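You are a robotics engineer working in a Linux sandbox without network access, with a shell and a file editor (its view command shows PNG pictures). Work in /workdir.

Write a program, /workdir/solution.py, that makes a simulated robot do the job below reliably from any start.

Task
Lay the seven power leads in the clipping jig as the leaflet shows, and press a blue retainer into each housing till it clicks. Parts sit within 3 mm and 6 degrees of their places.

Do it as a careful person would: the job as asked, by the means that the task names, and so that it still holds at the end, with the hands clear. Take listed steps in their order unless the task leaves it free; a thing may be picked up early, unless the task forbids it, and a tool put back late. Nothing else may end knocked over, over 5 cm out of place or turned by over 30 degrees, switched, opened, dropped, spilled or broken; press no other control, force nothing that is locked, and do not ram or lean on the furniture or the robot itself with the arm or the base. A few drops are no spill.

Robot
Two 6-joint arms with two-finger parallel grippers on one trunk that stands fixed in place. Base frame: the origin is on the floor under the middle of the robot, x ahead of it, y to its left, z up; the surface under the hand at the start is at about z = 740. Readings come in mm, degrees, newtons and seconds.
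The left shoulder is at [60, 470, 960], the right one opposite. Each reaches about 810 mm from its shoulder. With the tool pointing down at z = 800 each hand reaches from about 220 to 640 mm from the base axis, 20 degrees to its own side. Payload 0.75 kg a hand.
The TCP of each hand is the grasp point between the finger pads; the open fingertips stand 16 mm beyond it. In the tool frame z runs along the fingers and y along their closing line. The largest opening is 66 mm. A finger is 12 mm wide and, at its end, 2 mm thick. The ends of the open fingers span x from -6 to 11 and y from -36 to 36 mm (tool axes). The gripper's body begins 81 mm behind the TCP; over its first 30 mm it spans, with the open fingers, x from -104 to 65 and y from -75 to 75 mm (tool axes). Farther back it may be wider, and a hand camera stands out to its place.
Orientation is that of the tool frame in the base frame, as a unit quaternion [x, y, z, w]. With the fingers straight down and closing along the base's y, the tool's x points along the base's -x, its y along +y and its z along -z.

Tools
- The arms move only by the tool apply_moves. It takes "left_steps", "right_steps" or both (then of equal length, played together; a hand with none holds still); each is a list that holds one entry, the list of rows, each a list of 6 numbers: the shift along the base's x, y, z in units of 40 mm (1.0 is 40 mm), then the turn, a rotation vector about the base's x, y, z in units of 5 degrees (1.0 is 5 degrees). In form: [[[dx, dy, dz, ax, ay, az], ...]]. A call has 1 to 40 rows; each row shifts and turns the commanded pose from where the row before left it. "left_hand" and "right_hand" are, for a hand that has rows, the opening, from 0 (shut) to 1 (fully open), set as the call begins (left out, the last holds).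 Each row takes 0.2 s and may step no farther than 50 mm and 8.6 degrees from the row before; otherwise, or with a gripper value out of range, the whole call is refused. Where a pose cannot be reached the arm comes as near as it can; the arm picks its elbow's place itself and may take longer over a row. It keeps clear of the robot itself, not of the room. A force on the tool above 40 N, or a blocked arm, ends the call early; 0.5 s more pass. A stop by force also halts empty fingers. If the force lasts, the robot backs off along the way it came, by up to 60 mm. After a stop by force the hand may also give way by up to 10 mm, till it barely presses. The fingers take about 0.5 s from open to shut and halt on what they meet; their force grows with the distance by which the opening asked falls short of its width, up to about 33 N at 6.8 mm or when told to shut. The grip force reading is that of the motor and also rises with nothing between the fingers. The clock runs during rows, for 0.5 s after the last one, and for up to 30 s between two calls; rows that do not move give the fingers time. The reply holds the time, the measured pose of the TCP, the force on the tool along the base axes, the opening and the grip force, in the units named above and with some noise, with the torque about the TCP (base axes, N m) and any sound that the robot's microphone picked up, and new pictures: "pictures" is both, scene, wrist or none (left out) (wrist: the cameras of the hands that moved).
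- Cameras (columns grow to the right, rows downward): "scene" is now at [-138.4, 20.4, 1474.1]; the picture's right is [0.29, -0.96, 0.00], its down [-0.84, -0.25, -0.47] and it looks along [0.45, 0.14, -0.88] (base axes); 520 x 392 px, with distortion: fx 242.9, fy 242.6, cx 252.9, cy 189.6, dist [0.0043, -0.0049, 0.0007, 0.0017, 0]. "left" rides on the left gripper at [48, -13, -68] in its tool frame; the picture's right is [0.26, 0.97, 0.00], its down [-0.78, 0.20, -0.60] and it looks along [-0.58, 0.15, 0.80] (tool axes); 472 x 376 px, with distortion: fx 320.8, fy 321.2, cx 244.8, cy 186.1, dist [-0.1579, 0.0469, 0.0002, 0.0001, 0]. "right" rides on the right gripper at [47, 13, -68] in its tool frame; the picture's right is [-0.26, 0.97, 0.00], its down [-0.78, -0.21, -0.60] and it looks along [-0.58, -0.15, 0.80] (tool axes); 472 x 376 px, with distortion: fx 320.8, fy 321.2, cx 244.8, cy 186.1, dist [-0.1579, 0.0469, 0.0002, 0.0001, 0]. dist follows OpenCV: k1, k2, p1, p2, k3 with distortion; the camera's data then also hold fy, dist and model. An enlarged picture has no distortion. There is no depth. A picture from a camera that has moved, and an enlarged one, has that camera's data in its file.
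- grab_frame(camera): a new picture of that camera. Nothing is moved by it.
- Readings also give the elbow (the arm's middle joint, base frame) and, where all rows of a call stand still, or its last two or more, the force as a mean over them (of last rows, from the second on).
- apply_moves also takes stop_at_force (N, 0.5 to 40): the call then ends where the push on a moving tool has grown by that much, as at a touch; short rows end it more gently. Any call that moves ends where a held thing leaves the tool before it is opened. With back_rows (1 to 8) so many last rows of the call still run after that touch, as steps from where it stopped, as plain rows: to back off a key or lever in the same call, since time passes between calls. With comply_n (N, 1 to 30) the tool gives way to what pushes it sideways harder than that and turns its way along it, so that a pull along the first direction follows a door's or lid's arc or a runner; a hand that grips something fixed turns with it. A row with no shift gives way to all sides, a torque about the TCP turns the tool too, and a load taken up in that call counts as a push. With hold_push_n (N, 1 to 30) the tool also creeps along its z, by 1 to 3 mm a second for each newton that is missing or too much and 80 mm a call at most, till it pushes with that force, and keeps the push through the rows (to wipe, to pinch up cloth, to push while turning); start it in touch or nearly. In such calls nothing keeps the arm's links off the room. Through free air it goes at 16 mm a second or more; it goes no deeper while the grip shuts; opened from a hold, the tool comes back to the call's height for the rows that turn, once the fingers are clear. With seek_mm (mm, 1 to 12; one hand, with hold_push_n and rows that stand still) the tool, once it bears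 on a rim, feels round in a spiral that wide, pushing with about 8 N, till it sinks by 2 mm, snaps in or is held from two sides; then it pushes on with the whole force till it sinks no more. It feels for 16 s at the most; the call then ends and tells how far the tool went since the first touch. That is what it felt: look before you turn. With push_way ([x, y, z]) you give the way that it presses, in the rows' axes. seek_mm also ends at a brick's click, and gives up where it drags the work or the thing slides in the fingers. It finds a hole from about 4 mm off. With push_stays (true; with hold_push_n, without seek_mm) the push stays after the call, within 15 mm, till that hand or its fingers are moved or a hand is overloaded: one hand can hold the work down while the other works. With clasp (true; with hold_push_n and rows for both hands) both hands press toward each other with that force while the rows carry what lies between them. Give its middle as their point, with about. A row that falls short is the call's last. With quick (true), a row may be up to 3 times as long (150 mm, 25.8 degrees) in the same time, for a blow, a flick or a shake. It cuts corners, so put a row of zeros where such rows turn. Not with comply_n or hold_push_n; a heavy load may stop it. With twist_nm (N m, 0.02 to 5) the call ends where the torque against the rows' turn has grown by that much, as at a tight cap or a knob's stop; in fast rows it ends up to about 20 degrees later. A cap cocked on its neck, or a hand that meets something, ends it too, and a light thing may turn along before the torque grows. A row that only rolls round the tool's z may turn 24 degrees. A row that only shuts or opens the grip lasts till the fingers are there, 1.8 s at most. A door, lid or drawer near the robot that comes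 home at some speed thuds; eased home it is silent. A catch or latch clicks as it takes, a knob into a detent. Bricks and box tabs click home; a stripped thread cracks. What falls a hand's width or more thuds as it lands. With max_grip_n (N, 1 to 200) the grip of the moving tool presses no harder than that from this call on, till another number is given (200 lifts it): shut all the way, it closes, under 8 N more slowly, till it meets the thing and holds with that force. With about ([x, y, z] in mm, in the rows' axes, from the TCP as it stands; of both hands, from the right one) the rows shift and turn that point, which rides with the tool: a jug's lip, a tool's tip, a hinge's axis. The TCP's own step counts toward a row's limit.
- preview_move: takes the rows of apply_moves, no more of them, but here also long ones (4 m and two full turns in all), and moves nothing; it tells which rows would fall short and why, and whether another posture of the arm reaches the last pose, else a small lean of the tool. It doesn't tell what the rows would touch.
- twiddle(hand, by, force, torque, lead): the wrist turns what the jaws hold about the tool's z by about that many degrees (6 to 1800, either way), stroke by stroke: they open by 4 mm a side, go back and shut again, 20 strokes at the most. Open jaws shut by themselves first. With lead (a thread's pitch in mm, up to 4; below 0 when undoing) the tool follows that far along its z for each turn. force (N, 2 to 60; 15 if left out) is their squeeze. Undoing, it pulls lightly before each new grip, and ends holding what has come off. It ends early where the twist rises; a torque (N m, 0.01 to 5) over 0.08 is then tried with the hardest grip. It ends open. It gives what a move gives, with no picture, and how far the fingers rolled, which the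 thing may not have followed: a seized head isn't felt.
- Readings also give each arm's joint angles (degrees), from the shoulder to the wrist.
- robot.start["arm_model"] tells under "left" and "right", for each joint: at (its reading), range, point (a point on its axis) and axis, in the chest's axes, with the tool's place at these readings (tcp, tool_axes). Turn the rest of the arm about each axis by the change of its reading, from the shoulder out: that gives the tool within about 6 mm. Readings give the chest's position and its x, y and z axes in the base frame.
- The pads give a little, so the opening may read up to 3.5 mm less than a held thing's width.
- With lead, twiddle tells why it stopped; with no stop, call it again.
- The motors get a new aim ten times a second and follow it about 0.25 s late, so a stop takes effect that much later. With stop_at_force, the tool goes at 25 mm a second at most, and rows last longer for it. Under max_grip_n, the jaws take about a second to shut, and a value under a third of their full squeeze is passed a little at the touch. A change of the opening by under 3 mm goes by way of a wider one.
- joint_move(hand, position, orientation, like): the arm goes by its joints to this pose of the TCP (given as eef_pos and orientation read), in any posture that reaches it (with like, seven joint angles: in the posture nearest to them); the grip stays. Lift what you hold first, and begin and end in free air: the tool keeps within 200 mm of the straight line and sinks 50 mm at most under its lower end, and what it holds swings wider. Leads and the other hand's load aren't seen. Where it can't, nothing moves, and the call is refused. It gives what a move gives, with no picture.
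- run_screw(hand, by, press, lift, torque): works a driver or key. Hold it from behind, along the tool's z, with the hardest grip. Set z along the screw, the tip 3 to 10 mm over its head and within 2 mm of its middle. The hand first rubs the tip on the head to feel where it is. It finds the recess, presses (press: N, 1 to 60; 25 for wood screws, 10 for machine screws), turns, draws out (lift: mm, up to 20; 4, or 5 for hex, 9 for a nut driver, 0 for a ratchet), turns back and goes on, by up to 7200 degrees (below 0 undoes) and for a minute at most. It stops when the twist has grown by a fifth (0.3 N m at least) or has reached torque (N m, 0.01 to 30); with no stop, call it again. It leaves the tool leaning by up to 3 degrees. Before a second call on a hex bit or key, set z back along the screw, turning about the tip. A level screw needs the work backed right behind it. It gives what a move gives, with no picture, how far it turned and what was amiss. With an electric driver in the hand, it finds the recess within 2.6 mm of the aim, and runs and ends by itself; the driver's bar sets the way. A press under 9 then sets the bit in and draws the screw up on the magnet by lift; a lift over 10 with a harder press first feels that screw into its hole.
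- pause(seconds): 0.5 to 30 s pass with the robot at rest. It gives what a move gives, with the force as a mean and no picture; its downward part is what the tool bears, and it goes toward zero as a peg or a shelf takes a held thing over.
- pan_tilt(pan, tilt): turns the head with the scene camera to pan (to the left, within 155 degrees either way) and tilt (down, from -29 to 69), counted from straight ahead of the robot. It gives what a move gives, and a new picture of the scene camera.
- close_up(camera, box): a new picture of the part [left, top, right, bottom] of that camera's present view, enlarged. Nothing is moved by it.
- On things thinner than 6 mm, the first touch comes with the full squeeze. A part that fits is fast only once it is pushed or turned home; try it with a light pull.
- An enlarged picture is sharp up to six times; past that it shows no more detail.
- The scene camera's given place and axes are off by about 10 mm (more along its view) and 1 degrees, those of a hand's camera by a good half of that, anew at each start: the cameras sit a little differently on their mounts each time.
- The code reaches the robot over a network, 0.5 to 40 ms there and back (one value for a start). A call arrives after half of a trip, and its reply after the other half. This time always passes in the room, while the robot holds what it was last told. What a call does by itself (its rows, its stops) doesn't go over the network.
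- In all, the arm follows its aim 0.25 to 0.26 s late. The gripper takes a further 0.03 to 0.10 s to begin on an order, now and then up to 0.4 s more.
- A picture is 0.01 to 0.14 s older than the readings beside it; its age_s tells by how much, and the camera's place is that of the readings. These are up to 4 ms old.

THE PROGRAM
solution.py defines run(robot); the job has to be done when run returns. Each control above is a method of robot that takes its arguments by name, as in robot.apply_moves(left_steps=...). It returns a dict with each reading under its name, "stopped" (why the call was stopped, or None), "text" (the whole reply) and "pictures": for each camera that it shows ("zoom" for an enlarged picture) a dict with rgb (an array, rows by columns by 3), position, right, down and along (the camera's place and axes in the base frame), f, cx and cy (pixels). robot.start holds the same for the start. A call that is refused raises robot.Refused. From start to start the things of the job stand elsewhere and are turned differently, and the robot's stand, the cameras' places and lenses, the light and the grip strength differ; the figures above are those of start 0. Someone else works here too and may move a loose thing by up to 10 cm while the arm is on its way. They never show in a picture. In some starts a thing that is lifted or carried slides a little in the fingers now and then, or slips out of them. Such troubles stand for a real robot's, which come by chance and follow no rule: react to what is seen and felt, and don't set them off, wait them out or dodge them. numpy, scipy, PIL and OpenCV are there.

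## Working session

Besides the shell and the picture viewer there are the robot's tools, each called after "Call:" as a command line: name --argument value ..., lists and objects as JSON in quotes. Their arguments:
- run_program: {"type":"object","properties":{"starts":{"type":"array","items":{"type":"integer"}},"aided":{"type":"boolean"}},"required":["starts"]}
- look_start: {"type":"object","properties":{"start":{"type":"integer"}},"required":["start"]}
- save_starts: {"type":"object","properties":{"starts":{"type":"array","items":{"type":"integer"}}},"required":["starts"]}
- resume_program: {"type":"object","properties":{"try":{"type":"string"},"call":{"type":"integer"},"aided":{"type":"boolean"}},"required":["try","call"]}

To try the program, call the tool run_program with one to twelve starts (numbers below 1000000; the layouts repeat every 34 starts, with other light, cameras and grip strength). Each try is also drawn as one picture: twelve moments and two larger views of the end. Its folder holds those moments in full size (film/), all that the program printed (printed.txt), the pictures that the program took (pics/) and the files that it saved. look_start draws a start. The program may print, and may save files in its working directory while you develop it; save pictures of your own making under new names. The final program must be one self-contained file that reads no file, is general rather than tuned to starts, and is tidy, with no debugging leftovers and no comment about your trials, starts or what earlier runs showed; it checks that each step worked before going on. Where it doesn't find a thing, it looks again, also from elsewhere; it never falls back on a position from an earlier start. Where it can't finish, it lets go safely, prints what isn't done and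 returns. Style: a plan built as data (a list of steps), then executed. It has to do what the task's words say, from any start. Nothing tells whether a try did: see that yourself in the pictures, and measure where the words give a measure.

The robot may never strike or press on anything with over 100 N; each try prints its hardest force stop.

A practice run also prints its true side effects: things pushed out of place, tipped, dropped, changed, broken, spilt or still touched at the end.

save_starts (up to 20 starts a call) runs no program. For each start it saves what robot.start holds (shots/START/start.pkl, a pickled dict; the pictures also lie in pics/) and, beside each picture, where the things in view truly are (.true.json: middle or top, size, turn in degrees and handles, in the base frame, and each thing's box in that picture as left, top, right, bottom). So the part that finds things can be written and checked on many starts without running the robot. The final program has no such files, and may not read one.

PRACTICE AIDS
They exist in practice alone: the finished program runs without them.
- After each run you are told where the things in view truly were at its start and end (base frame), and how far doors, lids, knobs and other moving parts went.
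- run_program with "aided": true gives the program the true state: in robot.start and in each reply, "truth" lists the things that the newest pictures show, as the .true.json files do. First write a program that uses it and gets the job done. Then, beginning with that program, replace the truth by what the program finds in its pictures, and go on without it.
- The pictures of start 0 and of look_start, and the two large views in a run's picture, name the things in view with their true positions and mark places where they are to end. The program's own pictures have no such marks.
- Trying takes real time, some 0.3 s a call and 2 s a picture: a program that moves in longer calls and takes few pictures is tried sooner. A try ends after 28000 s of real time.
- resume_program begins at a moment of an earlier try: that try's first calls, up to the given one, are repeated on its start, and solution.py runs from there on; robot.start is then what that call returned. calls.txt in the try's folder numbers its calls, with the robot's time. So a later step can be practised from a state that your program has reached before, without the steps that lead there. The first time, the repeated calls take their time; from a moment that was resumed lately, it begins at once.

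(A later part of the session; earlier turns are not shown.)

```bash
cd /workdir/dev/src; cat 4_*.py
```

```text
# ---------------------------------------------------------------- the arms

SIDES = {"left": 1, "right": -1}
UPPER_ARM, FOREARM, WRIST_TO_TCP = np.array([60.0, 0, 300]), 300.0, 199.75
JOINT_AXES = (2, 1, 1, 0, 1, 0)
JOINT_RANGES = np.array([(-170, -99, 2, -155, -95, -155), (170, 70, 172, 155, 115, 155)])
STIFFNESS = np.array([1250, 5500, 5000, 1200, 2300, 200])       # N mm for each degree that a joint is off its aim
FULL_STRETCH = 604.0                # from shoulder to wrist
STRAIGHT_WRIST = np.array([0, 0, 0, 0, 60, 0])
CRUISE = 80                         # the fingertips' height for swings
FLANGE = frame(np.array([[0, 0, 1], [0, 1, 0], [-1, 0, 0]]), (WRIST_TO_TCP, 0, 0))
DOWN = turn("y", 180)
DECK = np.array([176, 846])         # the front and the top of the robot's own deck, in the base frame
GRIPPER_BACK = np.array([(65, y, -86) for y in (-20, 20)] + [(31, y, -56) for y in (-50, 50)]
                        + [(33, 0, z) for z in range(-70, -230, -15)])


def shoulder(side):
    return np.array([60, 470 * SIDES[side], 960])


def reading_signs(side):
    return np.array([-1, 1, 1, -1, 1, -1]) if side == "left" else np.ones(6)


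def links(side, angles):
    """The poses of the six links and of the tool in the base frame."""
    steps = (shift(*shoulder(side)) @ turn("z", angles[0]), turn("y", angles[1]),
             shift(*UPPER_ARM) @ turn("y", angles[2] - 90), shift(FOREARM) @ turn("x", angles[3]),
             turn("y", angles[4]), turn("x", angles[5]), FLANGE)
    poses = [steps[0]]
    for step in steps[1:]:
        poses.append(poses[-1] @ step)
    return poses


def joint_angles(side, pose, near):
    """The joint angles, with the wrist in the posture nearest to `near`, that come closest to a tool pose."""
    wrist = pose @ inverse(FLANGE)
    x, y, z = wrist[:3, 3] - shoulder(side)
    upper, knee = np.linalg.norm(UPPER_ARM), np.arctan2(UPPER_ARM[0], UPPER_ARM[2])
    span = np.clip(np.linalg.norm((x, y, z)), 100, FULL_STRETCH)
    lift = np.arctan2(np.hypot(x, y), z) - np.arccos((upper ** 2 + span ** 2 - FOREARM ** 2) / (2 * upper * span))
    bend = np.pi - np.arccos((upper ** 2 + FOREARM ** 2 - span ** 2) / (2 * upper * FOREARM))
    arm = np.degrees([np.arctan2(y, x), lift - knee, bend + knee])
    rest = inverse(turn("z", arm[0]) @ turn("y", arm[1] + arm[2] - 90)) @ wrist
    hand = np.degrees([np.arctan2(rest[1, 0], -rest[2, 0]), np.arccos(rest[0, 0].clip(-1, 1)),
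                       np.arctan2(rest[0, 1], rest[0, 2])])
    changes = [(option - near[3:] + 180) % 360 - 180 for option in (hand, hand * (1, -1, 1) + (180, 0, 180))]
    return np.r_[arm, near[3:] + min(changes, key=np.linalg.norm)]


def torques(side, angles, force, point):
    """The joint torques that a force causes at a point given in the tool's frame."""
    poses = links(side, angles)
    return np.array([np.cross(carry(poses[-1], point) - pose[:3, 3], force) @ pose[:3, axis]
                     for pose, axis in zip(poses, JOINT_AXES)])


def levers(side, angles):
    """The lever that the hand's weight has on each joint."""
    return torques(side, angles, (0, 0, -1), (0, 0, 100 - WRIST_TO_TCP))


def slackness(side, angles):
    """How far each joint sags from its aim, and how far friction holds it back."""
    lever = levers(side, angles) / 100
    return (lever * (0, 0.245, 0.125, 0.7, 0.5, 0),
            lever * (0, 0.12, 0.06, 0, 0, 0) + (0.14, 0.26, 0.26, 0.1, 0.17, 0.15))


def stated_pose(side, reply):
    return frame(Rotation.from_quat(reply[side + "_orientation"]).as_matrix(), reply[side + "_eef_pos"])


def read_angles(side, reply):
    """The joint angles, refined by the tool's pose and the elbow's place, which are read more finely."""
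    told, tool = np.delete(reply[side + "_joint angles"], 2) * reading_signs(side), stated_pose(side, reply)

    def misfit(angles):
        poses = links(side, angles)
        return np.r_[difference(tool, poses[-1]) / (0.08, 0.08, 0.08, 0.05, 0.05, 0.05), (angles - told) / 0.04,
                     (poses[2][:3, 3] - reply[side + "_elbow"]) / 0.08]

    return told - np.linalg.lstsq(slopes(misfit, told), misfit(told), rcond=None)[0]


def between(start, end, share):
    """Interpolates two tool poses, with the fingertips on a straight line."""
    start, end = start @ shift(z=TIP), end @ shift(z=TIP)
    return start @ motion(difference(start, end) * share) @ shift(z=-TIP)


class Hand:
    """One arm. It learns, from what its camera sees, how its true pose departs from its readings."""

    # the jig's pose, the joints' zeros, the give of four joints under the hand's weight, the tool's seat
    FIRST_DOUBT = spread(14, 14, 2, 0.1, 0.1, 0.8, 1, 1, 1, 2.5, 2.5, 2.5, 0.4, 0.4, 1, 1, 3, 3, 3, 0.7, 0.7, 0.7)
    DRIFT = spread(0, 0, 0, 0, 0, 0, 0.03, 0.03, 0.04, 0.1, 0.1, 0.1, 0, 0, 0, 0, 0.15, 0.15, 0.15, 0, 0, 0)

    def __init__(self, robot, side):
        self.robot, self.side = robot, side
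        self.errors, self.doubt = np.zeros(22), self.FIRST_DOUBT
        self.base = np.eye(4)       # the base frame in the jig's frame, as the scene camera saw it
        self.snapped = False        # whether the last sound of a retainer was that of snapping in
        self.note(robot.start)
        self.lens, self.last_seen = Picture(robot.start["pictures"][side]), self.angles
        self.aim = stated_pose(side, self.reply)        # the commanded pose, in the base frame
        self.bias = np.zeros(3)     # by how much the arm has lately been missing the poses that it was sent to
        self.eye = inverse(self.aim) @ self.lens.pose
        self.parked = False
        self.load = None            # the kind of the thing that is held
        self.grip = None            # its pose in the tool's frame

    def note(self, reply):
        self.reply, self.angles = reply, read_angles(self.side, reply)
        self.opening = reply[self.side + "_gripper_width"]
        self.listen(reply)

    def listen(self, reply):
        heard = str(reply.get("heard", ""))
        if "snap" in heard or "pop" in heard:
            self.snapped = heard.rfind("snap") > heard.rfind("pop")

    # ---- true poses

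    def forget(self):
        self.errors, self.doubt = np.zeros(22), self.FIRST_DOUBT

    def offsets(self, angles, errors):
        loads = (levers(self.side, angles)[1:5] - (450, 330, 0, 40)) / (200, 200, 60, 60)
        return errors[6:12] + np.r_[0, errors[12:16] * loads, 0]

    def pose_at(self, angles, errors):
        tool = links(self.side, angles + self.offsets(angles, errors))[-1]
        return motion(errors[:6]) @ self.base @ tool @ motion(errors[16:])

    @property
    def pose(self):
        return self.pose_at(self.angles, self.errors)

    @property
    def holding(self):
        return self.load is not None and self.load.width - 5 < self.opening < self.load.width + 3

    def nominal(self, pose):
        return inverse(motion(self.errors[:6]) @ self.base) @ pose @ inverse(motion(self.errors[16:]))

    def angles_for(self, pose, near):
        offsets = self.offsets(near, self.errors)
        bent = joint_angles(self.side, self.nominal(pose), near + offsets)
        return bent - self.offsets(bent - offsets, self.errors)

    def stretch(self, pose):
        return np.linalg.norm(carry(self.nominal(pose), (0, 0, -WRIST_TO_TCP)) - shoulder(self.side))

    def strain(self, pose):
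        """How awkward a tool pose is: far out, with the wrist in line or bent hard, near the deck, or impossible."""
        stretch, nominal = self.stretch(pose), self.nominal(pose)
        if stretch > FULL_STRETCH - 1:
            return np.inf
        angles = joint_angles(self.side, nominal, STRAIGHT_WRIST) - self.errors[6:12]
        lift, bend, spin = angles[1], abs(angles[4]), abs(angles[5])
        room = min((carry(tool, GRIPPER_BACK)[:, ::2] - DECK).max(1).min()
                   for tool in (nominal, links(self.side, angles)[-1]))
        if room < -4 or lift > JOINT_RANGES[1, 1]:
            return np.inf
        excesses = np.array([stretch - 580, 230 - stretch, lift - 64, 22 - bend, bend - 100, spin - 135, 6 - room])
        return np.square(excesses.clip(0)) @ (0.025, 0.1, 1, 0.03, 0.2, 0.2, 0.5)

    def winds_up(self, start, end):
        """Whether the short way round between two tool poses leads across the last joint's stop."""
        first, last = (joint_angles(self.side, self.nominal(pose), STRAIGHT_WRIST) for pose in (start, end))
        return abs(heading(inverse(start @ DOWN) @ end @ DOWN)) > 30 and abs(first[5] - last[5]) > 170

    # ---- moving

    def trace(self, start, poses, pace):
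        """Joint angles, one set for each row, along straight lines through the poses."""
        path, here = [start], self.pose_at(start, self.errors)
        for there in poses:
            change = difference(here @ shift(z=TIP), there @ shift(z=TIP))
            rows = np.ceil(max(np.linalg.norm(change[:3]) / pace, np.linalg.norm(change[3:]) / 4, 1))
            for share in np.arange(1, rows + 1) / rows:
                angles = self.angles_for(between(here, there, share), path[-1])
                count = int(np.abs(angles - path[-1]).max() // 8) + 1
                path += list(np.linspace(path[-1], angles, count + 1)[1:])
            here = there
        return path[1:]

    def aimed_angles(self):
        return joint_angles(self.side, shift(*self.bias) @ self.aim, self.angles)

    def aim_for(self, angles):
        return shift(*-self.bias) @ links(self.side, angles)[-1]

    def move(self, *poses, pace=20, **options):
        """Goes through the poses, aiming past each joint's sag and friction, and eases into the last."""
        path = self.trace(self.angles, poses, pace)
        before = path[-2] if len(path) > 1 else self.angles
        if distance(links(self.side, before)[-1], links(self.side, path[-1])[-1]) > 4:
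            path[-1:] = [before + share * (path[-1] - before) for share in (0.55, 0.85, 0.96, 1)]
        at, aims = self.angles, []
        sag, friction = slackness(self.side, at)
        ways = ((self.aimed_angles() + sag - at) / friction).clip(-1, 1)
        for angles in path:
            goes = np.abs(angles - at) > 0.04
            ways, at = np.where(goes, np.sign(angles - at), ways), np.where(goes, angles, at)
            sag, friction = slackness(self.side, at)
            aims.append(self.aim_for(at - sag + ways * friction))
        self.send(aims, **options)
        return path[-1]

    def send(self, aims, **options):
        """Commands poses of the base frame, in rows that are short enough."""
        rows = []
        for start, end in zip([self.aim] + aims, aims):
            rotation = Rotation.from_matrix(end[:3, :3] @ start[:3, :3].T)
            row = np.r_[(end - start)[:3, 3] / 40, rotation.as_rotvec(degrees=True) / 5]
            count = int(max(np.linalg.norm(row[:3]), np.linalg.norm(row[3:]) / 1.6)) + 1
            rows += [(row / count).round(6).tolist()] * count
        self.aim, self.parked = aims[-1], False
        for first in range(0, len(rows), 40):
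            self.note(self.robot.apply_moves(**{self.side + "_steps": [rows[first:first + 40]]}, **options))
            self.heed_stop()

    def heed_stop(self):
        reason = self.reply["stopped"] or next((key for key in self.reply if "out of reach" in key), None)
        if reason:
            self.bias = np.zeros(3)
            self.aim = self.aim_for(self.angles - slackness(self.side, self.angles)[0])
            raise Setback(f"the {self.side} hand was stopped: {reason}")

    def glide(self, *poses, pace=20, **options):
        """A move through free air, by which the arm's bias is learnt."""
        wanted = links(self.side, self.move(*poses, pace=pace, **options))[-1]
        miss = carry(links(self.side, self.angles)[-1] - wanted, (0, 0, TIP))
        if np.abs(miss).max() > 8:
            raise Setback(f"something is in the {self.side} hand's way")
        self.bias = (self.bias + 0.55 * miss.clip(-3, 3)).clip(-4, 4)

    def settle(self, pose, tolerance, tries=4):
        """Corrects till the fingertips are within the tolerance, given along the jig's axes."""
        def miss():
            return np.abs(carry(self.pose - pose, (0, 0, TIP)))

        for _ in range(tries):
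            if (miss() > tolerance).any():
                self.glide(pose, pace=4)
        if (miss() > np.array(tolerance) + 3).any():
            raise Setback(f"the {self.side} hand does not get to its place")

    def nudge(self, step):
        """Shifts the aim, along the jig's axes. It is precise while no joint turns back."""
        self.send([shift(*self.base[:3, :3].T @ step) @ self.aim])

    def lean(self, slack, force):
        """Pushes with a force, given in the jig's axes: each joint's aim departs from `slack` as far as that takes."""
        start = self.aimed_angles()
        end = slack + torques(self.side, self.angles, self.base[:3, :3].T @ force, (0, 0, TIP)) / STIFFNESS
        count = int(np.abs(end - start).max() // 0.5) + 1
        self.send([self.aim_for(angles) for angles in np.linspace(start, end, count + 1)[1:]])

    def relax(self):
        """Aims at the middle of each joint's friction, so that the hand neither presses nor creeps."""
        self.send([self.aim_for(self.angles - slackness(self.side, self.angles)[0])])

    def swing(self, angles):
        """Goes by the joints; both ends have to be well above the table."""
        pose = links(self.side, angles)[-1]
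        self.note(self.robot.joint_move(hand=self.side, position=pose[:3, 3].tolist(),
                                        orientation=Rotation.from_matrix(pose[:3, :3]).as_quat().tolist(),
                                        like=np.insert(angles * reading_signs(self.side), 2, 0).tolist()))
        self.aim, self.bias, self.parked = pose, np.zeros(3), False
        self.heed_stop()

    def swing_to(self, *poses):
        """Swings to above the first pose, in a posture from which the joints can follow all the others."""
        height = carry(poses[0], (0, 0, TIP))[2]
        backward = poses[-2::-1] + (shift(z=max(0, CRUISE - height)) @ poses[0],)
        paths = [np.array(self.trace(self.angles_for(poses[-1], np.array([0, 0, 0, roll, bend, spin])), backward, 30))
                 for roll, bend, spin in ((0, 60, 0), (0, -60, 0), (180, 60, 180), (-180, 60, -180))]
        excess = [max(0, (path - JOINT_RANGES[1])[:, 3:].max(), (JOINT_RANGES[0] - path)[:, 3:].max()) for path in paths]
        self.rise()
        self.swing(paths[np.argmin(excess)][-1])

    def rise(self):
        height = carry(self.pose, (0, 0, TIP))[2]
        if height < CRUISE - 10:
            self.move(shift(z=CRUISE - height) @ self.pose, pace=25)

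    def park(self):
        if not self.parked:
            self.rise()
            self.swing(joint_angles(self.side, shift(330, 480 * SIDES[self.side], 930) @ DOWN, STRAIGHT_WRIST))
            self.parked = True

    def opened(self, opening):
        """The option of a move that sets the fingers."""
        return {self.side + "_hand": min(opening / FULL_OPENING, 1)}

    def fingers(self, opening, rows=2):
        parked = self.parked
        self.send([self.aim] * rows, **self.opened(opening))
        self.parked = parked

    # ---- seeing

    def look(self, others=(), at=None, zoom=1):
        """A picture from the hand's camera, enlarged round a point if one is given.

        `others` are the (shape, pose) of the things that are known to be in view.
        """
        if at is None:
            reply = self.robot.grab_frame(camera=self.side)
        else:
            size = self.lens.size / zoom
            corner = (self.lens.pixels(carry(inverse(self.pose @ self.eye), at)) - size / 2).clip(0, self.lens.size - size)
            reply = self.robot.close_up(camera=self.side, box=np.r_[corner, corner + size].astype(int).tolist())
        self.listen(reply)
        picture = Picture(reply["pictures"][self.side if at is None else "zoom"])
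        picture.pose, picture.grain = self.pose @ self.eye, (1 + zoom) / 2
        own = [(FINGERS[side], shift(y=side * self.opening / 2)) for side in (-1, 1)]
        own += [(self.load.shape, self.grip)] if self.load else []
        picture.screens = ([(shape, inverse(self.eye) @ pose) for shape, pose in own]
                           + [(shape, inverse(picture.pose) @ pose) for shape, pose in others])
        self.doubt = self.doubt + self.DRIFT * (0.2 + np.abs(self.angles - self.last_seen).sum() / 30)
        self.last_seen = self.angles
        return picture

    def observe(self, picture, shape, pose, own_doubt, least, blurs=(), first=False):
        """Fits a shape expected at a pose and, if the picture bears it out, learns from it; tells whether it did.

        At a `first` look at the jig, one nest may be taken for the next; the plate's sides then decide.
        """
        def seen(errors):
            return inverse(self.pose_at(self.angles, errors) @ self.eye) @ pose

        prior = seen(self.errors)
        jacobian = slopes(lambda errors: difference(prior, seen(errors)), self.errors)
        doubt = jacobian @ self.doubt @ jacobian.T + own_doubt
        found = guess = fit(picture, shape, prior, doubt, blurs)
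        for y in (-NEST_PITCH, NEST_PITCH):
            if first and not spans_plate(picture, found.pose):
                found = fit(picture, shape, prior, doubt, blurs, start=guess.pose @ shift(y=y))
        if not found.holds(least) or first and not spans_plate(picture, found.pose):
            return False
        gain = self.doubt @ jacobian.T @ np.linalg.inv(doubt)
        change = gain @ found.change
        self.errors = self.errors + change
        self.doubt = self.doubt - gain @ (doubt - found.doubt) @ gain.T + spread(*0.08 * change)
        picture.pose = self.pose @ self.eye
        return True

    def find_fingers(self):
        """Measures where the camera sits by the outline of the open fingers; tells how well that went."""
        picture, outline = self.look(), Outline(self.opening)
        picture.screens = []
        prior = inverse(self.eye)
        found = fit(picture, outline, prior, camera_doubt(prior, 6, 0.35), blurs=(15, 9, 5, 2))
        if found.support > 0.8:
            self.eye = inverse(found.pose)
        return found.support > 0.8


class Outline:
    """The outline of both fingers, which nothing hides."""

    def __init__(self, opening):
        self.edges = np.vstack([FINGERS[side].edges + (0, side * opening / 2, 0) for side in (-1, 1)])

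    @staticmethod
    def hides(points, _eye):
        return np.zeros(len(points), bool)
```

```bash
cd /workdir/dev/src; cat 6_*.py
```

```text
# ---------------------------------------------------------------- the job

EMPTY, LAID, STARTED, CLIPPED = range(4)        # a nest's states; started: its retainer is in, but has not clicked
CARRY_HEIGHT = 28                   # of a carried thing's underside
LANE = -85                          # things are carried to their nests along this x, over the flat plate
FIXED = spread(0.05, 0.05, 0.05, 0.02, 0.02, 0.02)
IN_A_NEST = spread(0.5, 0.4, 0.1, 0.2, 0.2, 1)
NEAR_A_NEST = spread(1.5, 1, 1.5, 4, 4, 2)
IN_A_HOUSING = spread(4, 0.4, 0.4, 1, 2, 2)
IN_THE_FINGERS = spread(2.5, 0.4, 2.5, 1.5, 8, 1.5)
ANYHOW = spread(3, 3, 1.5, 8, 8, 6)
LYING_FLAT = spread(1.5, 1.5, 1.5, 0.5, 0.5, 2)
CALIBRATION_VIEWS = (               # height, y, yaw, pitch, the blurs of the search, and whether it is a first look
    (190, 40, 0, 10, (15, 9, 5, 2), True), (100, 110, -15, 20, (9, 5, 2)),
    (90, 30, 20, 35, (5, 2)), (80, 80, 0, 30, (5, 2)))
LOOKOUTS = ((-90, 0), (-220, 0), (-200, 220), (-30, 270), (-200, -220), (-30, -270), (100, 250), (100, -250))


def at_height(pose, height):
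    return shift(z=height - pose[2, 3]) @ pose


def levelled(pose):
    return shift(*pose[:3, 3]) @ turn("z", heading(pose))


def along_sight(picture, pose, deviation):
    """The covariance of a pose that is in doubt along the camera's line of sight."""
    sight = np.r_[carry(inverse(pose), picture.pose[:3, 3]), 0, 0, 0]
    return np.outer(sight, sight) * deviation ** 2 / (sight @ sight)


class Job:
    def __init__(self, robot):
        self.robot = robot
        self.hands = [Hand(robot, side) for side in SIDES]
        self.gazes = cycle(((3, 50), (-8, 54), (14, 46)))        # pans and tilts of the head
        self.asides = {side: cycle((0, 45, -45)) for side in SIDES}     # shifts of the views for calibration
        self.scene_pose = None
        self.states = dict.fromkeys(NESTS, EMPTY)
        self.loose = None           # the things that lie about; None while a survey is due
        self.taken = []             # the things as they lay when they were picked up
        self.misses = []            # where a thing was expected and not found

    def furniture(self):
        """The shapes and poses of the parts in the jig."""
        return ([(HOUSING, nest_pose(nest)) for nest in NESTS if self.states[nest] >= LAID]
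                + [(RETAINER, nest_pose(nest) @ SEATED) for nest in NESTS if self.states[nest] >= STARTED])

    def make_way(self, hand):
        for other in self.hands:
            if other is not hand:
                other.park()

    def nearer_hand(self, point):
        return min(self.hands, key=lambda hand: np.linalg.norm(carry(hand.base, shoulder(hand.side)) - point))

    # ---- finding things

    def survey(self):
        """Finds the jig and the loose things with the head's camera."""
        self.make_way(None)
        if self.scene_pose is None:
            pan, down = next(self.gazes)
            self.robot.pan_tilt(pan=pan, tilt=down)
        wide = Picture(self.robot.grab_frame(camera="scene")["pictures"]["scene"])
        middle = np.rint(wide.pixels(carry(inverse(wide.pose), (450, 70, TABLE_IN_BASE)))).astype(int).tolist()
        corners = product(range(middle[0] - 165, middle[0] + 150, 108), (middle[1] - 81, middle[1]))
        picture = stitch([self.robot.close_up(camera="scene", box=[u, v, u + 112, v + 84])["pictures"]["zoom"]
                          for u, v in corners])
        if self.scene_pose is None:
            jig, self.scene_pose = locate_jig(picture)
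            for hand in self.hands:
                hand.base = inverse(jig)
        picture.pose, self.loose = self.scene_pose, []
        self.take_stock(Overhead(picture, (-380, 270), (-450, 450)))

    def scan(self, kind):
        """Looks for a thing that the head's camera does not show, with the hands' cameras."""
        for x, y in LOOKOUTS:
            if not self.stock(kind):
                hand = self.nearer_hand((x, y, 0))
                self.make_way(hand)
                hand.swing_to(viewpoint(hand, (x, y, 0), 170, 0, 0))
                hand.fingers(FULL_OPENING)
                self.take_stock(Overhead(hand.look(), (x - 140, x + 140), (y - 180, y + 180)))

    def take_stock(self, overhead):
        for kind in (LEAD, CLIP):
            known = [pose for shape, pose in self.furniture() if shape is kind.shape] + [t.pose for t in self.stock(kind)]
            for score, pose in sightings(overhead, kind):
                misses = sum(miss.kind is kind and kind.apart(pose, miss.pose) < 12 for miss in self.misses)
                if misses < 3 and all(kind.apart(pose, other) > 17 for other in known):
                    self.loose.append(Thing(kind, pose, misses + 2 * (score < kind.clear)))

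    def stock(self, kind):
        if self.loose is None:
            self.survey()
        return [thing for thing in self.loose if thing.kind is kind]

    def strays(self, kind, nest):
        """The loose things that lie at or on their place in a nest."""
        return [thing for thing in self.stock(kind) if kind.apart(thing.pose, kind.place(nest)) < 26]

    def calibrate(self, side):
        """Learns where a hand and its camera truly are, from the fingers and from views of the jig."""
        hand, sign, aside = self.hands[list(SIDES).index(side)], SIDES[side], next(self.asides[side])
        self.make_way(None)
        hand.forget()
        if aside:
            hand.swing_to(viewpoint(hand, (-100, sign * 280 + aside, 0), 190, 0, 0))
        hand.fingers(FULL_OPENING)
        if not hand.find_fingers():
            raise Setback(f"the {side} hand's camera does not show its fingers")
        for height, y, yaw, pitch, *hints in CALIBRATION_VIEWS:
            hand.swing_to(viewpoint(hand, (-30, sign * y + aside, 0), height, yaw * sign, pitch))
            hand.fingers(FULL_OPENING, rows=1)
            if not hand.observe(hand.look(), JIG, np.eye(4), FIXED, 0.68, *hints):
                raise Setback(f"the {side} hand's camera does not show the jig")

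    def spot(self, hand, thing):
        """Finds a thing that lies near its expected place with the hand's camera, turned however it may be."""
        kind, picture = thing.kind, hand.look(self.furniture())
        x, y, _ = carry(thing.pose, kind.shape.middle)
        guesses = [pose for _, pose in sightings(Overhead(picture, (x - 70, x + 70), (y - 70, y + 70)), kind)
                   if kind.apart(pose, thing.pose) < 25] + [thing.pose]
        fits = []
        for yaw in (0, 180, 90, -90, 30, -30, 60, -60, 120, -120, 150, -150):
            for pose in (kind.spun(guess, yaw) for guess in guesses):
                doubt = ANYHOW + along_sight(picture, pose, 6)
                fits.append(fit(picture, kind.shape, inverse(picture.pose) @ pose, doubt, (9, 5, 2)))
            if best_fit(*fits).holds(0.75):
                break
        self.measure(hand, thing, picture.pose @ best_fit(*fits).pose)

    def measure(self, hand, thing, expected):
        """Sets a thing's pose by an enlarged picture; it is taken to lie flat unless the picture speaks against it."""
        shape = thing.kind.shape
        picture = hand.look(self.furniture(), carry(expected, shape.middle), thing.kind.zoom)
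        back, depth = inverse(picture.pose), along_sight(picture, expected, 3)
        found = fit(picture, shape, back @ expected, ANYHOW / 4 + depth, (5, 2))
        flat = fit(picture, shape, back @ levelled(picture.pose @ found.pose), LYING_FLAT + depth)
        if flat.support > found.support - 0.06:
            found = flat
        if not found.holds(0.73):
            self.misses.append(thing)
            raise Setback(f"the {thing.kind.name} is not where it was seen")
        thing.pose = picture.pose @ found.pose

    # ---- choosing what to fetch, and how

    def choose(self, kind, nest):
        """The thing to fetch for a nest, such that the others that still need one are well served too."""
        self.scan(kind)
        things = self.strays(kind, nest) or self.stock(kind)
        if not things:
            raise Setback(f"no loose {kind.name} is to be seen")
        things, costs = [thing for thing in things if thing.doubts == min(other.doubts for other in things)], []
        for n in [nest] + [n for n in NESTS if n != nest and self.states[n] <= self.states[nest]]:
            ends = leaning(kind, kind.place(n))
            limit = best_way(self.hands, kind, ends[0][1] @ shift(-60), ends).cost + RELAY_COST
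            costs.append([min(best_way(self.hands, kind, thing.pose, ends).cost, limit, 500)
                          + (distance(thing.pose, nest_pose(n)) / 120) ** 2 - 1000 * (n == nest)
                          - 100 * (thing in self.strays(kind, n)) for thing in things])
        return things[linear_sum_assignment(costs)[1][0]]

    def free_spots(self, thing):
        """Poses at which a thing may be put down for a while."""
        kind, others = thing.kind, [other for other in self.loose if other is not thing]
        vacated = [at_height(levelled(gone.pose), TABLE) for gone in self.taken
                   if gone.kind is LEAD and ground(*gone.pose[:2, 3]) == TABLE]
        if kind is LEAD:
            spots = vacated + [shift(LANE, y) for y in range(-120, 121, 10)
                               if all(abs(y - n * NEST_PITCH) > 35 for n in NESTS if self.states[n] >= LAID)]
        else:
            spots = [shift(*pose[:3, 3]) @ turn("z", yaw) for pose in vacated for yaw in range(-60, 61, 30)]
        return [spot for spot in spots if all(kind.apart(spot, other.pose) > 50 for other in others)]

    def plan_way(self, thing, ends):
        """The easiest way to one of the ends, or the first leg of a relay where that is easier."""
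        way = best_way(self.hands, thing.kind, thing.pose, ends)
        if way.cost > RELAY_COST:
            stops = []
            for spot in self.free_spots(thing):
                onward = best_way(self.hands, thing.kind, spot, ends).cost + RELAY_COST + abs(heading(spot)) / 20
                stops += [(onward + cost, pose) for cost, pose in (leaning(LEAD, spot) if thing.kind is LEAD else [(0, spot)])]
            if stops:
                stops.sort(key=lambda stop: stop[0])
                way = min(way, best_way(self.hands, thing.kind, thing.pose, stops, relay=True), key=lambda way: way.cost)
        if way.cost == np.inf:
            self.misses.append(thing)
            raise Setback(f"no hand can take that {thing.kind.name} to its place")
        return way

    # ---- handling things

    def fetch(self, kind, nest):
        """Brings a thing to the lane before a nest; tells the way by which it is to go on."""
        thing = self.choose(kind, nest)
        for _ in range(6):
            way = self.plan_way(thing, leaning(kind, kind.place(nest)))
            if self.approach(thing, way):
                self.pick(thing, way)
                way.hand.glide(*(pose @ inverse(way.hand.grip) for pose in self.route(thing.pose, way)))
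                if not way.relay:
                    return way
                self.put_down(way.hand, way.end)
                thing = Thing(kind, at_height(levelled(way.end), ground(*way.end[:2, 3])))
                self.loose.append(thing)
        raise Setback(f"no {kind.name} could be brought to the jig")

    @staticmethod
    def route(start, way):
        """The poses through which a thing is carried."""
        start, end = at_height(start, CARRY_HEIGHT), at_height(way.end, CARRY_HEIGHT)
        return [start, shift(min(0, LANE - start[0, 3])) @ start, end if way.relay else shift(LANE - end[0, 3]) @ end]

    def approach(self, thing, way):
        """Brings the open hand before a thing and looks at it; tells whether the way still suits it."""
        hand, expected = way.hand, thing.pose @ way.skew
        self.make_way(hand)
        view = standoff(hand, expected @ way.grasp, 45)
        hand.swing_to(view, *(pose @ way.grasp for pose in self.route(expected, way) + [way.end]))
        hand.glide(view, **hand.opened(53))
        self.spot(hand, thing)
        return (hand.strain(thing.pose @ way.skew @ way.grasp) < hand.strain(expected @ way.grasp) + 10
                and np.linalg.norm(difference(expected, thing.pose @ way.skew)[3:]) < 25)

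    def pick(self, thing, way):
        hand, kind = way.hand, thing.kind

        def grasp():
            pose = thing.pose @ way.skew @ way.grasp
            tips = carry(pose, block((-TIP_HALF_WIDTH, TIP_HALF_WIDTH), (-16, 16), (TIP,)))
            floor = carry(thing.pose, np.vstack(kind.shape.parts))[:, 2].min()
            return shift(z=max(0, floor + 1 - tips[:, 2].min())) @ pose

        hand.glide(standoff(hand, grasp(), 15), pace=10, **hand.opened(kind.width + 10))
        self.measure(hand, thing, thing.pose)
        hand.glide(shift(z=0.5) @ grasp(), pace=5)
        hand.settle(grasp(), (1.2, 1.5, 1.2))
        hand.load, hand.grip = kind, inverse(hand.pose) @ thing.pose @ way.skew
        self.loose.remove(thing)
        self.taken.append(thing)
        hand.fingers(0, rows=4)
        if not hand.holding:
            raise Setback(f"the fingers did not close on the {kind.name}")
        hand.glide(shift(z=CARRY_HEIGHT - thing.pose[2, 3]) @ hand.pose, pace=10)
        self.check_grip(hand)

    def check_grip(self, hand):
        """Measures how the load sits in the fingers, which hold it square and in their middle."""
        pitch = np.degrees(np.arctan2(-hand.grip[2, 0], hand.grip[0, 0]))
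        hand.grip = shift(hand.grip[0, 3], 0, hand.grip[2, 3]) @ turn("y", pitch)
        picture = hand.look(self.furniture(), carry(hand.pose @ hand.grip, hand.load.shape.middle), hand.load.zoom)
        found = fit(picture, hand.load.shape, inverse(hand.eye) @ hand.grip, IN_THE_FINGERS, (5, 2))
        if not hand.holding or not found.holds(0.6):
            raise Setback(f"the {hand.load.name} is not seen in the fingers")
        hand.grip = hand.eye @ found.pose
        return picture

    def take_bearings(self, hand):
        """Corrects a hand's pose by the jig or, where too little of that is in view, by the nearest housings."""
        housings = sorted(((shape, pose, IN_A_NEST) for shape, pose in self.furniture() if shape is HOUSING),
                          key=lambda mark: distance(mark[1], hand.pose))
        picture = hand.look(self.furniture())
        if not any(hand.observe(picture, *mark, 0.6, (5, 2)) for mark in [(JIG, np.eye(4), FIXED)] + housings[:2]):
            raise Setback(f"the {hand.side} hand's camera does not show the jig")

    def put_down(self, hand, pose):
        hand.glide(shift(z=12) @ pose @ inverse(hand.grip), pace=10)
        self.check_grip(hand)
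        hand.move(shift(z=-0.5) @ pose @ inverse(hand.grip), pace=3)
        hand.relax()
        self.let_go(hand)

    @staticmethod
    def let_go(hand):
        """Opens the fingers where they are and draws them back."""
        width, hand.load = hand.load.width, None
        hand.fingers(width + 14 - 15 * abs(hand.pose[2, 1]), rows=3)       # a leaning finger opens toward the rails
        hand.glide(standoff(hand, hand.pose, 40), pace=10)

    # ---- the steps

    def lay(self, nest):
        """Sees to it that a lead lies in a nest."""
        if self.states[nest] == EMPTY and self.strays(LEAD, nest):
            self.inspect(nest)
        if self.states[nest] == EMPTY:
            self.lower(nest)
        if self.states[nest] == EMPTY:
            raise Setback(f"the lead does not sit in nest {nest}")

    def lower(self, nest):
        way = self.fetch(LEAD, nest)
        hand = way.hand

        def tool(x, z):
            return shift(x, 0, z) @ way.end @ inverse(hand.grip)

        hand.glide(tool(-10, 20), pace=15)
        self.take_bearings(hand)
        self.check_grip(hand)
        hand.glide(tool(-4, 12), pace=8)
        for _ in range(4):
            hand.settle(tool(-0.6, 9), (1, 1, 1.5))
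            hand.move(tool(-0.3, -1.5), pace=3)
            if (hand.pose @ hand.grip - way.end)[2, 3] < 1.5:
                break
        hand.relax()
        self.let_go(hand)
        self.examine(hand, nest, LAID)

    def clip(self, nest):
        """Sees to it that the housing in a nest has a retainer that has clicked home."""
        if self.states[nest] == STARTED or self.states[nest] == LAID and self.strays(CLIP, nest):
            self.inspect(nest)
        if self.states[nest] == LAID:
            self.insert(nest)
        if self.states[nest] == STARTED:
            self.press(nest)
        if self.states[nest] in (LAID, STARTED):
            raise Setback(f"no retainer has clicked home in nest {nest}")

    def insert(self, nest):
        way = self.fetch(CLIP, nest)
        hand, seat = way.hand, way.end
        self.take_bearings(hand)
        self.check_grip(hand)
        hand.snapped = False
        for y, z in ((0, 0), (0, 0), (0, 0.9), (0, -0.9), (0.9, 0), (-0.9, 0)):
            hand.glide(shift(-42, 0, 4) @ seat @ inverse(hand.grip), pace=10)
            hand.glide(shift(-27, y, z) @ seat @ inverse(hand.grip), pace=4)
            self.take_bearings(hand)
            hand.observe(self.check_grip(hand), HOUSING, nest_pose(nest), IN_A_NEST, 0.6)
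            if self.creep(hand, carry(hand.grip, PRONGS), carry(seat, PRONGS) + (0, y, z), -11) > -7:
                break
        else:
            hand.glide(shift(-27, 0, 4) @ seat @ inverse(hand.grip), pace=8)
            raise Setback(f"the retainer does not enter the housing in nest {nest}")
        self.states[nest] = STARTED
        self.push_home(hand)
        self.let_go(hand)
        self.examine(hand, nest, CLIPPED if hand.snapped else STARTED)

    def press(self, nest):
        """Pushes a started retainer home with the shut fingertips."""
        back = carry(nest_pose(nest) @ SEATED, HEEL + (0, 0, 1))
        hand, corner = self.nearer_hand(back), np.array([-TIP_HALF_WIDTH, 0, TIP])
        poses = [shift(*back) @ lean @ shift(*-corner) for lean in leans_toward(hand, back, 0, 35)]
        pose = min(poses[:14], key=lambda pose: hand.strain(shift(3) @ pose) + abs(heading(pose @ DOWN)) / 5)
        self.make_way(hand)
        hand.swing_to(shift(-35, 0, 30) @ pose, pose)
        hand.glide(shift(-35, 0, 30) @ pose)
        self.take_bearings(hand)
        hand.glide(shift(-35, 0, 4) @ pose, pace=8, **hand.opened(0))
        hand.glide(shift(-20) @ pose, pace=4)
        hand.snapped = False
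        self.creep(hand, corner, back, -3)
        self.push_home(hand)
        hand.move(shift(-10) @ pose, shift(-20, 0, 35) @ pose, pace=10)
        self.examine(hand, nest, CLIPPED)

    @staticmethod
    def creep(hand, point, goal, free):
        """Moves a point of the tool along x till it is at the goal or held up; tells by how much it is past it.

        It is steered back to its line as long as that is below `free`.
        """
        misses = [carry(hand.pose, point) - goal]
        for _ in range(20):
            x, y, z = misses[-1]
            held_up = len(misses) > 3 and (x < misses[-3][0] + 1.2 or max(abs(y), abs(z)) > 3)
            if x > 0.3 or hand.snapped or held_up:
                break
            steering = np.clip((-0.6 * y, -0.6 * z), -1.5, 1.5) * (x < free)
            hand.nudge((2, *steering))
            misses.append(carry(hand.pose, point) - goal)
        return misses[-1][0]

    @staticmethod
    def push_home(hand):
        """Pushes ever harder till the click."""
        slack = hand.aimed_angles()
        for force in (1.5, 3, 5, 7, 10):
            if not hand.snapped:
                hand.lean(slack, (force, 0, 0))

    def inspect(self, nest):
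        """Looks closely at what a nest holds."""
        point = carry(nest_pose(nest), (5, 0, 0))
        hand = self.nearer_hand(point)
        pose = viewpoint(hand, point, 45, 0, 25)
        self.make_way(hand)
        if hand.parked or distance(hand.pose, pose) > 100:
            hand.swing_to(pose)
        hand.move(pose)
        self.examine(hand, nest, self.states[nest])

    def examine(self, hand, nest, expected):
        """Sets a nest's state by pictures from where the hand is."""
        hand.fingers(53)
        self.take_bearings(hand)
        picture, state = hand.look(self.furniture(), carry(nest_pose(nest), (8, 0, 10)), 2), EMPTY
        seated, housing = (fit(picture, HOUSING, inverse(picture.pose) @ nest_pose(nest), doubt, (5, 2))
                           for doubt in (IN_A_NEST, NEAR_A_NEST))
        if seated.support > housing.support - 0.04:
            housing = seated
        if housing.holds(0.68) and (np.abs(housing.change[:3]) < 2).all() and np.linalg.norm(housing.change[3:]) < 5.5:
            state = LAID
            picture.screens.append((HOUSING, housing.pose))
            retainer = fit(picture, RETAINER, housing.pose @ SEATED, IN_A_HOUSING, (5, 2))
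            if retainer.holds(0.5) and retainer.change[0] > -10 and picture.is_blue(carry(retainer.pose, (-6, 0, 8))):
                state = CLIPPED if expected == CLIPPED and retainer.change[0] > -1.2 else STARTED
        if min(state, STARTED) != min(expected, STARTED):
            self.loose = None
        self.states[nest] = state

    # ---- setbacks

    def recover(self):
        """Frees both hands after a setback: a held thing is put back where it came from, unless it is in place."""
        self.loose = None
        for hand in self.hands:
            if hand.holding:
                pose, origin = hand.pose @ hand.grip, self.taken[-1].pose
                if all(distance(pose, hand.load.place(nest)) > 8 for nest in NESTS):
                    hand.move(*(at_height(at, CARRY_HEIGHT) @ inverse(hand.grip) for at in (pose, origin)))
                    hand.move(origin @ inverse(hand.grip), pace=5)
                    hand.relax()
            if hand.load:
                self.let_go(hand)

    def plan(self):
        """All leads, all retainers, a last look at each nest. A step that is listed again only makes up for a lapse."""
        order = sorted(NESTS, key=lambda nest: -abs(carry(inverse(self.hands[0].base), (0, nest * NEST_PITCH, 0))[1]))
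        across = sorted(NESTS, reverse=order[-1] > order[0])
        leads, retainers = [("lay", nest) for nest in order], [("clip", nest) for nest in across]
        return 2 * leads + 2 * retainers + [("inspect", nest) for nest in across[::-1]] + leads + retainers


PREPARATION = [("survey",), ("calibrate", "right"), ("calibrate", "left")]


def execute(job, steps, attempts=4):
    """Runs each step till it works or its attempts are used up; tells whether all of them worked."""
    worked = True
    for action, *arguments in steps:
        for _ in range(attempts):
            try:
                getattr(job, action)(*arguments)
                break
            except (Setback, job.robot.Refused) as trouble:
                print(f"{action}: {trouble}")
                with suppress(Setback, job.robot.Refused):
                    job.recover()
        else:
            worked = False
    return worked


def run(robot):
    job = Job(robot)
    if execute(job, PREPARATION):
        execute(job, job.plan())
    execute(job, [("make_way", None)])
    for nest, state in job.states.items():
        if state < CLIPPED:
            print(f"not done: nest {nest + 4} from the right lacks its {'retainer' if state else 'lead and retainer'}")
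```

```bash
cd /workdir/dev; cat dbg.py hooks.py x_drop.py; cat replay.py
```

```text
import pickle, json, sys, time
np.set_printoptions(suppress=True,precision=2,linewidth=170)
def sketch(p,items,sc=2,gamma=0.7,crop=None):
    im=((p.soft[...,::-1].clip(0,255)/255.)**gamma*255).astype(np.uint8)
    im=cv2.resize(im,None,fx=sc,fy=sc,interpolation=cv2.INTER_CUBIC)
    for (shape,T),col in zip(items,[(0,0,255),(0,200,0),(255,0,255),(0,255,255)]*19):
        for a,b in p.pixels(carry(T,p.visible_edges(shape,T))):
            f=lambda u:tuple(np.round(((u+0.5)*sc-0.5)*16).astype(int).tolist())
            cv2.line(im,f(a),f(b),col,1,cv2.LINE_AA,4)
    return im

# ======== development hooks
import os, traceback, functools
MOVES=[];LOG=[];ROBOT=[None];NFIT=[0]
def say(*a): print('%6.1f'%(ROBOT[0].clock),*a)
NAMES={id(JIG):'jig',id(HOUSING):'hou',id(RETAINER):'ret'}
class Spy:
    def __init__(s,r): s._r=r;s.start=r.start;s.Refused=r.Refused;s.clock=0;s.n=0
    def __getattr__(s,name):
        def call(**kw):
            try: r=getattr(s._r,name)(**kw)
            except s.Refused as e:
                LOG.append((name,kw,str(e)));say('  !! refused',name,e);raise
            s.n+=1;s.clock=r.get('clock',s.clock)
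            LOG.append((name,kw,dict(r,pictures={c:{k:v for k,v in d.items() if k!='rgb'} for c,d in r.get('pictures',{}).items()})))
            for k in (r if name!='preview_move' else ()):
                if k not in KEYS and k not in('stopped','pictures','truth') and 'allow' not in k and 'mean' not in k and 'times' not in k and k not in('taken','stops so far') and not k.startswith('stop'): say('  !!',k,r[k])
            if r.get('stopped'): say('  !! stopped',r['stopped'])
            return r
        return call
KEYS={'clock','text','chest position','chest axes','head pan, tilt'}|{h+'_'+k for h in SIDES for k in('eef_pos','orientation','force','torque','gripper_width','grasp_force','joint angles','elbow')}
_fit=fit
def fit(picture,shape,prior,doubt,*a,**k):
    f=_fit(picture,shape,prior,doubt,*a,**k);NFIT[0]+=1
    say('   fit#%d'%NFIT[0],'call',ROBOT[0].n,NAMES.get(id(shape),'fingers'),'sup %.2f/%d'%(f.support,f.edges),'d',f.change,'chi %.1f'%np.sqrt(f.change@np.linalg.solve(doubt,f.change)))
    MOVES.append((NFIT[0],ROBOT[0].n,NAMES.get(id(shape),'fingers'),picture.pose,f.pose,prior,picture.grain,[(NAMES.get(id(x),1 if x is FINGERS[1] else -1),T) for x,T in picture.screens],sys._getframe(1).f_code.co_name,f.support))
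    if not OFFLINE or os.environ.get('DRAW'): cv2.imwrite('fit%03d.jpg'%NFIT[0],sketch(picture,[(shape,f.pose)],2 if picture.size[0]<600 else 1))
    return f
_move=Hand.move
def held(s): return ['held',difference(np.eye(4),s.pose@s.grip).round(1)] if s.load else []
def move(s,*poses,**k):
    out=_move(s,*poses,**k)
    tip=carry(s.pose,(0,0,TIP))
    say('  mv',s.side[0],'tip',tip.round(1),'err',(tip-carry(poses[-1],(0,0,TIP))).round(1),'b',s.bias.round(1),'F',np.round(s.reply[s.side+'_force']),'w',s.opening,*held(s))
    return out
Hand.move=move
_nudge=Hand.nudge
def nudge(s,step):
    _nudge(s,step);say('  nudge',np.round(step,1),'tip',carry(s.pose,(0,0,TIP)).round(1),'F',np.round(s.reply[s.side+'_force']),*held(s))
Hand.nudge=nudge
_lean=Hand.lean
def lean(s,slack,force):
    _lean(s,slack,force);say('  lean',force[0],'tip',carry(s.pose,(0,0,TIP)).round(1),'F',np.round(s.reply[s.side+'_force']),*held(s))
Hand.lean=lean
def traced(cls,name):
    f=getattr(cls,name)
    def g(s,*a,**k):
        say(name,*[x.side if isinstance(x,Hand) else x.name if isinstance(x,Kind) else difference(np.eye(4),x).round()[[0,1,2,5]] if isinstance(x,np.ndarray) and x.shape==(4,4) else x for x in a if not isinstance(x,Picture)],'call',ROBOT[0].n)
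        return f(s,*a,**k)
    setattr(cls,name,g)
for n in ('survey','calibrate','lay','clip','put_down','recover','inspect','press','insert'):
    if hasattr(Job,n): traced(Job,n)
_app=Job.approach
def approach(s,thing,way):
    say('approach',way.hand.side,thing.kind.name,difference(np.eye(4),thing.pose).round(),'cost %.1f'%way.cost,'grasp',difference(DOWN,way.grasp)[3:].round(),'skew',round(heading(way.skew)),'end',difference(np.eye(4),way.end).round(),'RELAY'*way.relay,'stretch %.0f %.0f'%(way.hand.stretch(thing.pose@way.skew@way.grasp),way.hand.stretch(way.end@way.grasp)),'call',ROBOT[0].n)
    r=_app(s,thing,way);say('   spotted',difference(np.eye(4),thing.pose),r);return r
Job.approach=approach
_me=Job.measure
def measure(s,hand,thing,e):
    _me(s,hand,thing,e);say('   measured',difference(np.eye(4),thing.pose))
Job.measure=measure
_ex=Job.examine
def examine(s,hand,nest,expected):
    _ex(s,hand,nest,expected);say('examined',nest,s.states[nest],'' if s.states[nest]==expected else 'EXPECTED %d'%expected)
Job.examine=examine
_sight=sightings
def sightings(o,kind,*a,**k):
    r=_sight(o,kind,*a,**k);say('   sight',kind.name,*['%.2f(%.0f,%.0f,%.0f)'%(s,*T[:2,3],heading(T)) for s,T in r]);return r
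_run=run;_init=Job.__init__;JOB=[None]
def init(s,r): JOB[0]=s;_init(s,r)
Job.__init__=init
OFFLINE=False
def run(robot):
    ROBOT[0]=Spy(robot)
    if not OFFLINE and robot.start.get('clock')!=0:
        ROBOT[0].start=dict(robot.pause(seconds=0.5),pictures={h:robot.grab_frame(camera=h)['pictures'][h] for h in SIDES})
    try: _run(ROBOT[0])
    except Exception: traceback.print_exc(file=sys.stdout)
    for h in JOB[0].hands: say(h.side,'errors',h.errors)
    print('='*1980)
    say('END',list(JOB[0].states.values()),'calls',ROBOT[0].n)
    if not OFFLINE: pickle.dump((ROBOT[0].start,LOG),open('log.pkl','wb'));pickle.dump(MOVES,open('fits.pkl','wb'))
PAR=[None]
def leaning(kind,place):
    roll,yaw,h,dz=PAR[0];side=-1;pivot=np.array([7,0,h])
    return [(0, place @ shift(*pivot + (0, 0, 0.18*roll+dz)) @ turn("z", side * yaw) @ turn("x", side * roll) @ shift(*-pivot))]
LEAD.pitches=(50,45)
def _run(robot):
    job=Job(robot)
    execute(job,PREPARATION)
    job.hands[1].park();job.hands=job.hands[:1]
    combos=[(r,3,h,dz) for r in (15,18,21,24) for h in (0,2.5) for dz in (0,4.5)]
    rng=np.random.default_rng(int(robot.start['left_eef_pos'][0]*10))
    nest=1
    for i in list(rng.permutation(16))+list(rng.permutation(16)):
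        PAR[0]=combos[i]
        try:
            job.lower(nest)
            say('RESULT',PAR[0],job.states[nest],MOVES[-1][0])
            if job.states[nest]: job.loose=[Thing(LEAD,nest_pose(nest))]
            job.states[nest]=EMPTY;job.misses=[]
        except (Setback,robot.Refused) as e:
            print('trouble:',e);job.recover()
    execute(job, [("make_way", None)])
"""python3 dev/replay.py RUN [upto-call] : reruns the current sources against a run's recorded replies"""
import glob,sys,os
src=''.join(open(f).read() for f in sorted(glob.glob('/workdir/dev/src/*.py'))+['/workdir/dev/dbg.py','/workdir/dev/hooks.py'])
def setup(run_dir,own=False):
    g={'__name__':'sol'}
    text=open(run_dir+'/solution.py').read() if own else src
    open('/tmp/sol.py','w').write(text);exec(compile(text,'/tmp/sol.py','exec'),g);g['OFFLINE']=True
    return g
def load_pics(run_dir,log):
    import cv2
    files=[f for f in sorted(glob.glob(run_dir+'/pics/*.png'),key=lambda f:int(os.path.basename(f).split('_')[0])) if not os.path.basename(f).startswith('000_')]
    slots=[(c,d) for n,k,r in log if not isinstance(r,str) for c,d in r.get('pictures',{}).items()]
    assert len(files)==len(slots),(len(files),len(slots))
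    for f,(c,d) in zip(files,slots):
        assert f.endswith(c+'.png')
        d['file']=f
        if 'rgb' not in d: d['rgb']=cv2.imread(f)[...,::-1]
class Done(BaseException): pass
def play(run_dir,upto=10**9,own=False,quiet=False,patch=None):
    g=setup(run_dir,own)
    if patch: patch(g)
    start,log=g['pickle'].load(open(run_dir+'/log.pkl','rb'))
    load_pics(run_dir,log)
    class Fake:
        Refused=type('Refused',(Exception,),{})
        def __init__(s): s.start=start;s.i=0
        def __getattr__(s,n):
            def call(**k):
                if s.i>=min(upto,len(log)) or log[s.i][0]!=n: raise Done
                s.i+=1
                if isinstance(log[s.i-1][2],str): raise s.Refused(log[s.i-1][2])
                return log[s.i-1][2]
            return call
    if quiet: g['say']=lambda *a:None
    try: g['run'](Fake())
    except Done: pass
    return g,g['JOB'][0],log
if __name__=='__main__': play(sys.argv[1],int(sys.argv[2]) if len(sys.argv)>2 else 10**9)
```

```bash
cd /workdir/dev; cat x_lean.py; ls ../runs | tail -20; grep -n -B12 -A6 'refused' ../runs/024_*44*/printed.txt | cut -c1-200 | head -120
```

```text
FORCED={-1:((24,3),(3,15)),0:((28,3),(3,12)),-2:((20,3),(8,9)),1:((20,1.5),(12,9)),-3:((20,5),(3,9)),2:((24,1.5),(8,6)),3:((16,3),(3,6))}
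_leaning=leaning
def leaning(kind,place):
    nest=round(place[1,3]/40)
    if distance(place,kind.place(nest))>0.1: return _leaning(kind,place)
    roll,yaw=FORCED[nest][kind is CLIP];rise=0.18*roll if kind is LEAD else max(0,roll-4)*0.08
    return [(0, place @ shift(*kind.pivot + (0, 0, rise)) @ turn("z", side * yaw) @ turn("x", side * roll) @ shift(*-kind.pivot)) for side in (-1, 1)]
LEAD.pitches=(50,45);CLIP.pitches=(50,45)
def _run(robot):
    job=Job(robot)
    execute(job,PREPARATION)
    plan=job.plan()
    execute(job,plan[:7]+plan[14:21],attempts=2)
    execute(job, [("make_way", None)])
021_start4
021_start7
021_start8
022_start11
022_start12
022_start14
022_start15
022_start16
022_start17
022_start18
022_start19
022_start4
022_start9
023_start42
023_start44
023_start8
024_start10
024_start34
024_start36
024_start38grep: ../runs/024_*44*/printed.txt: No such file or directory
```

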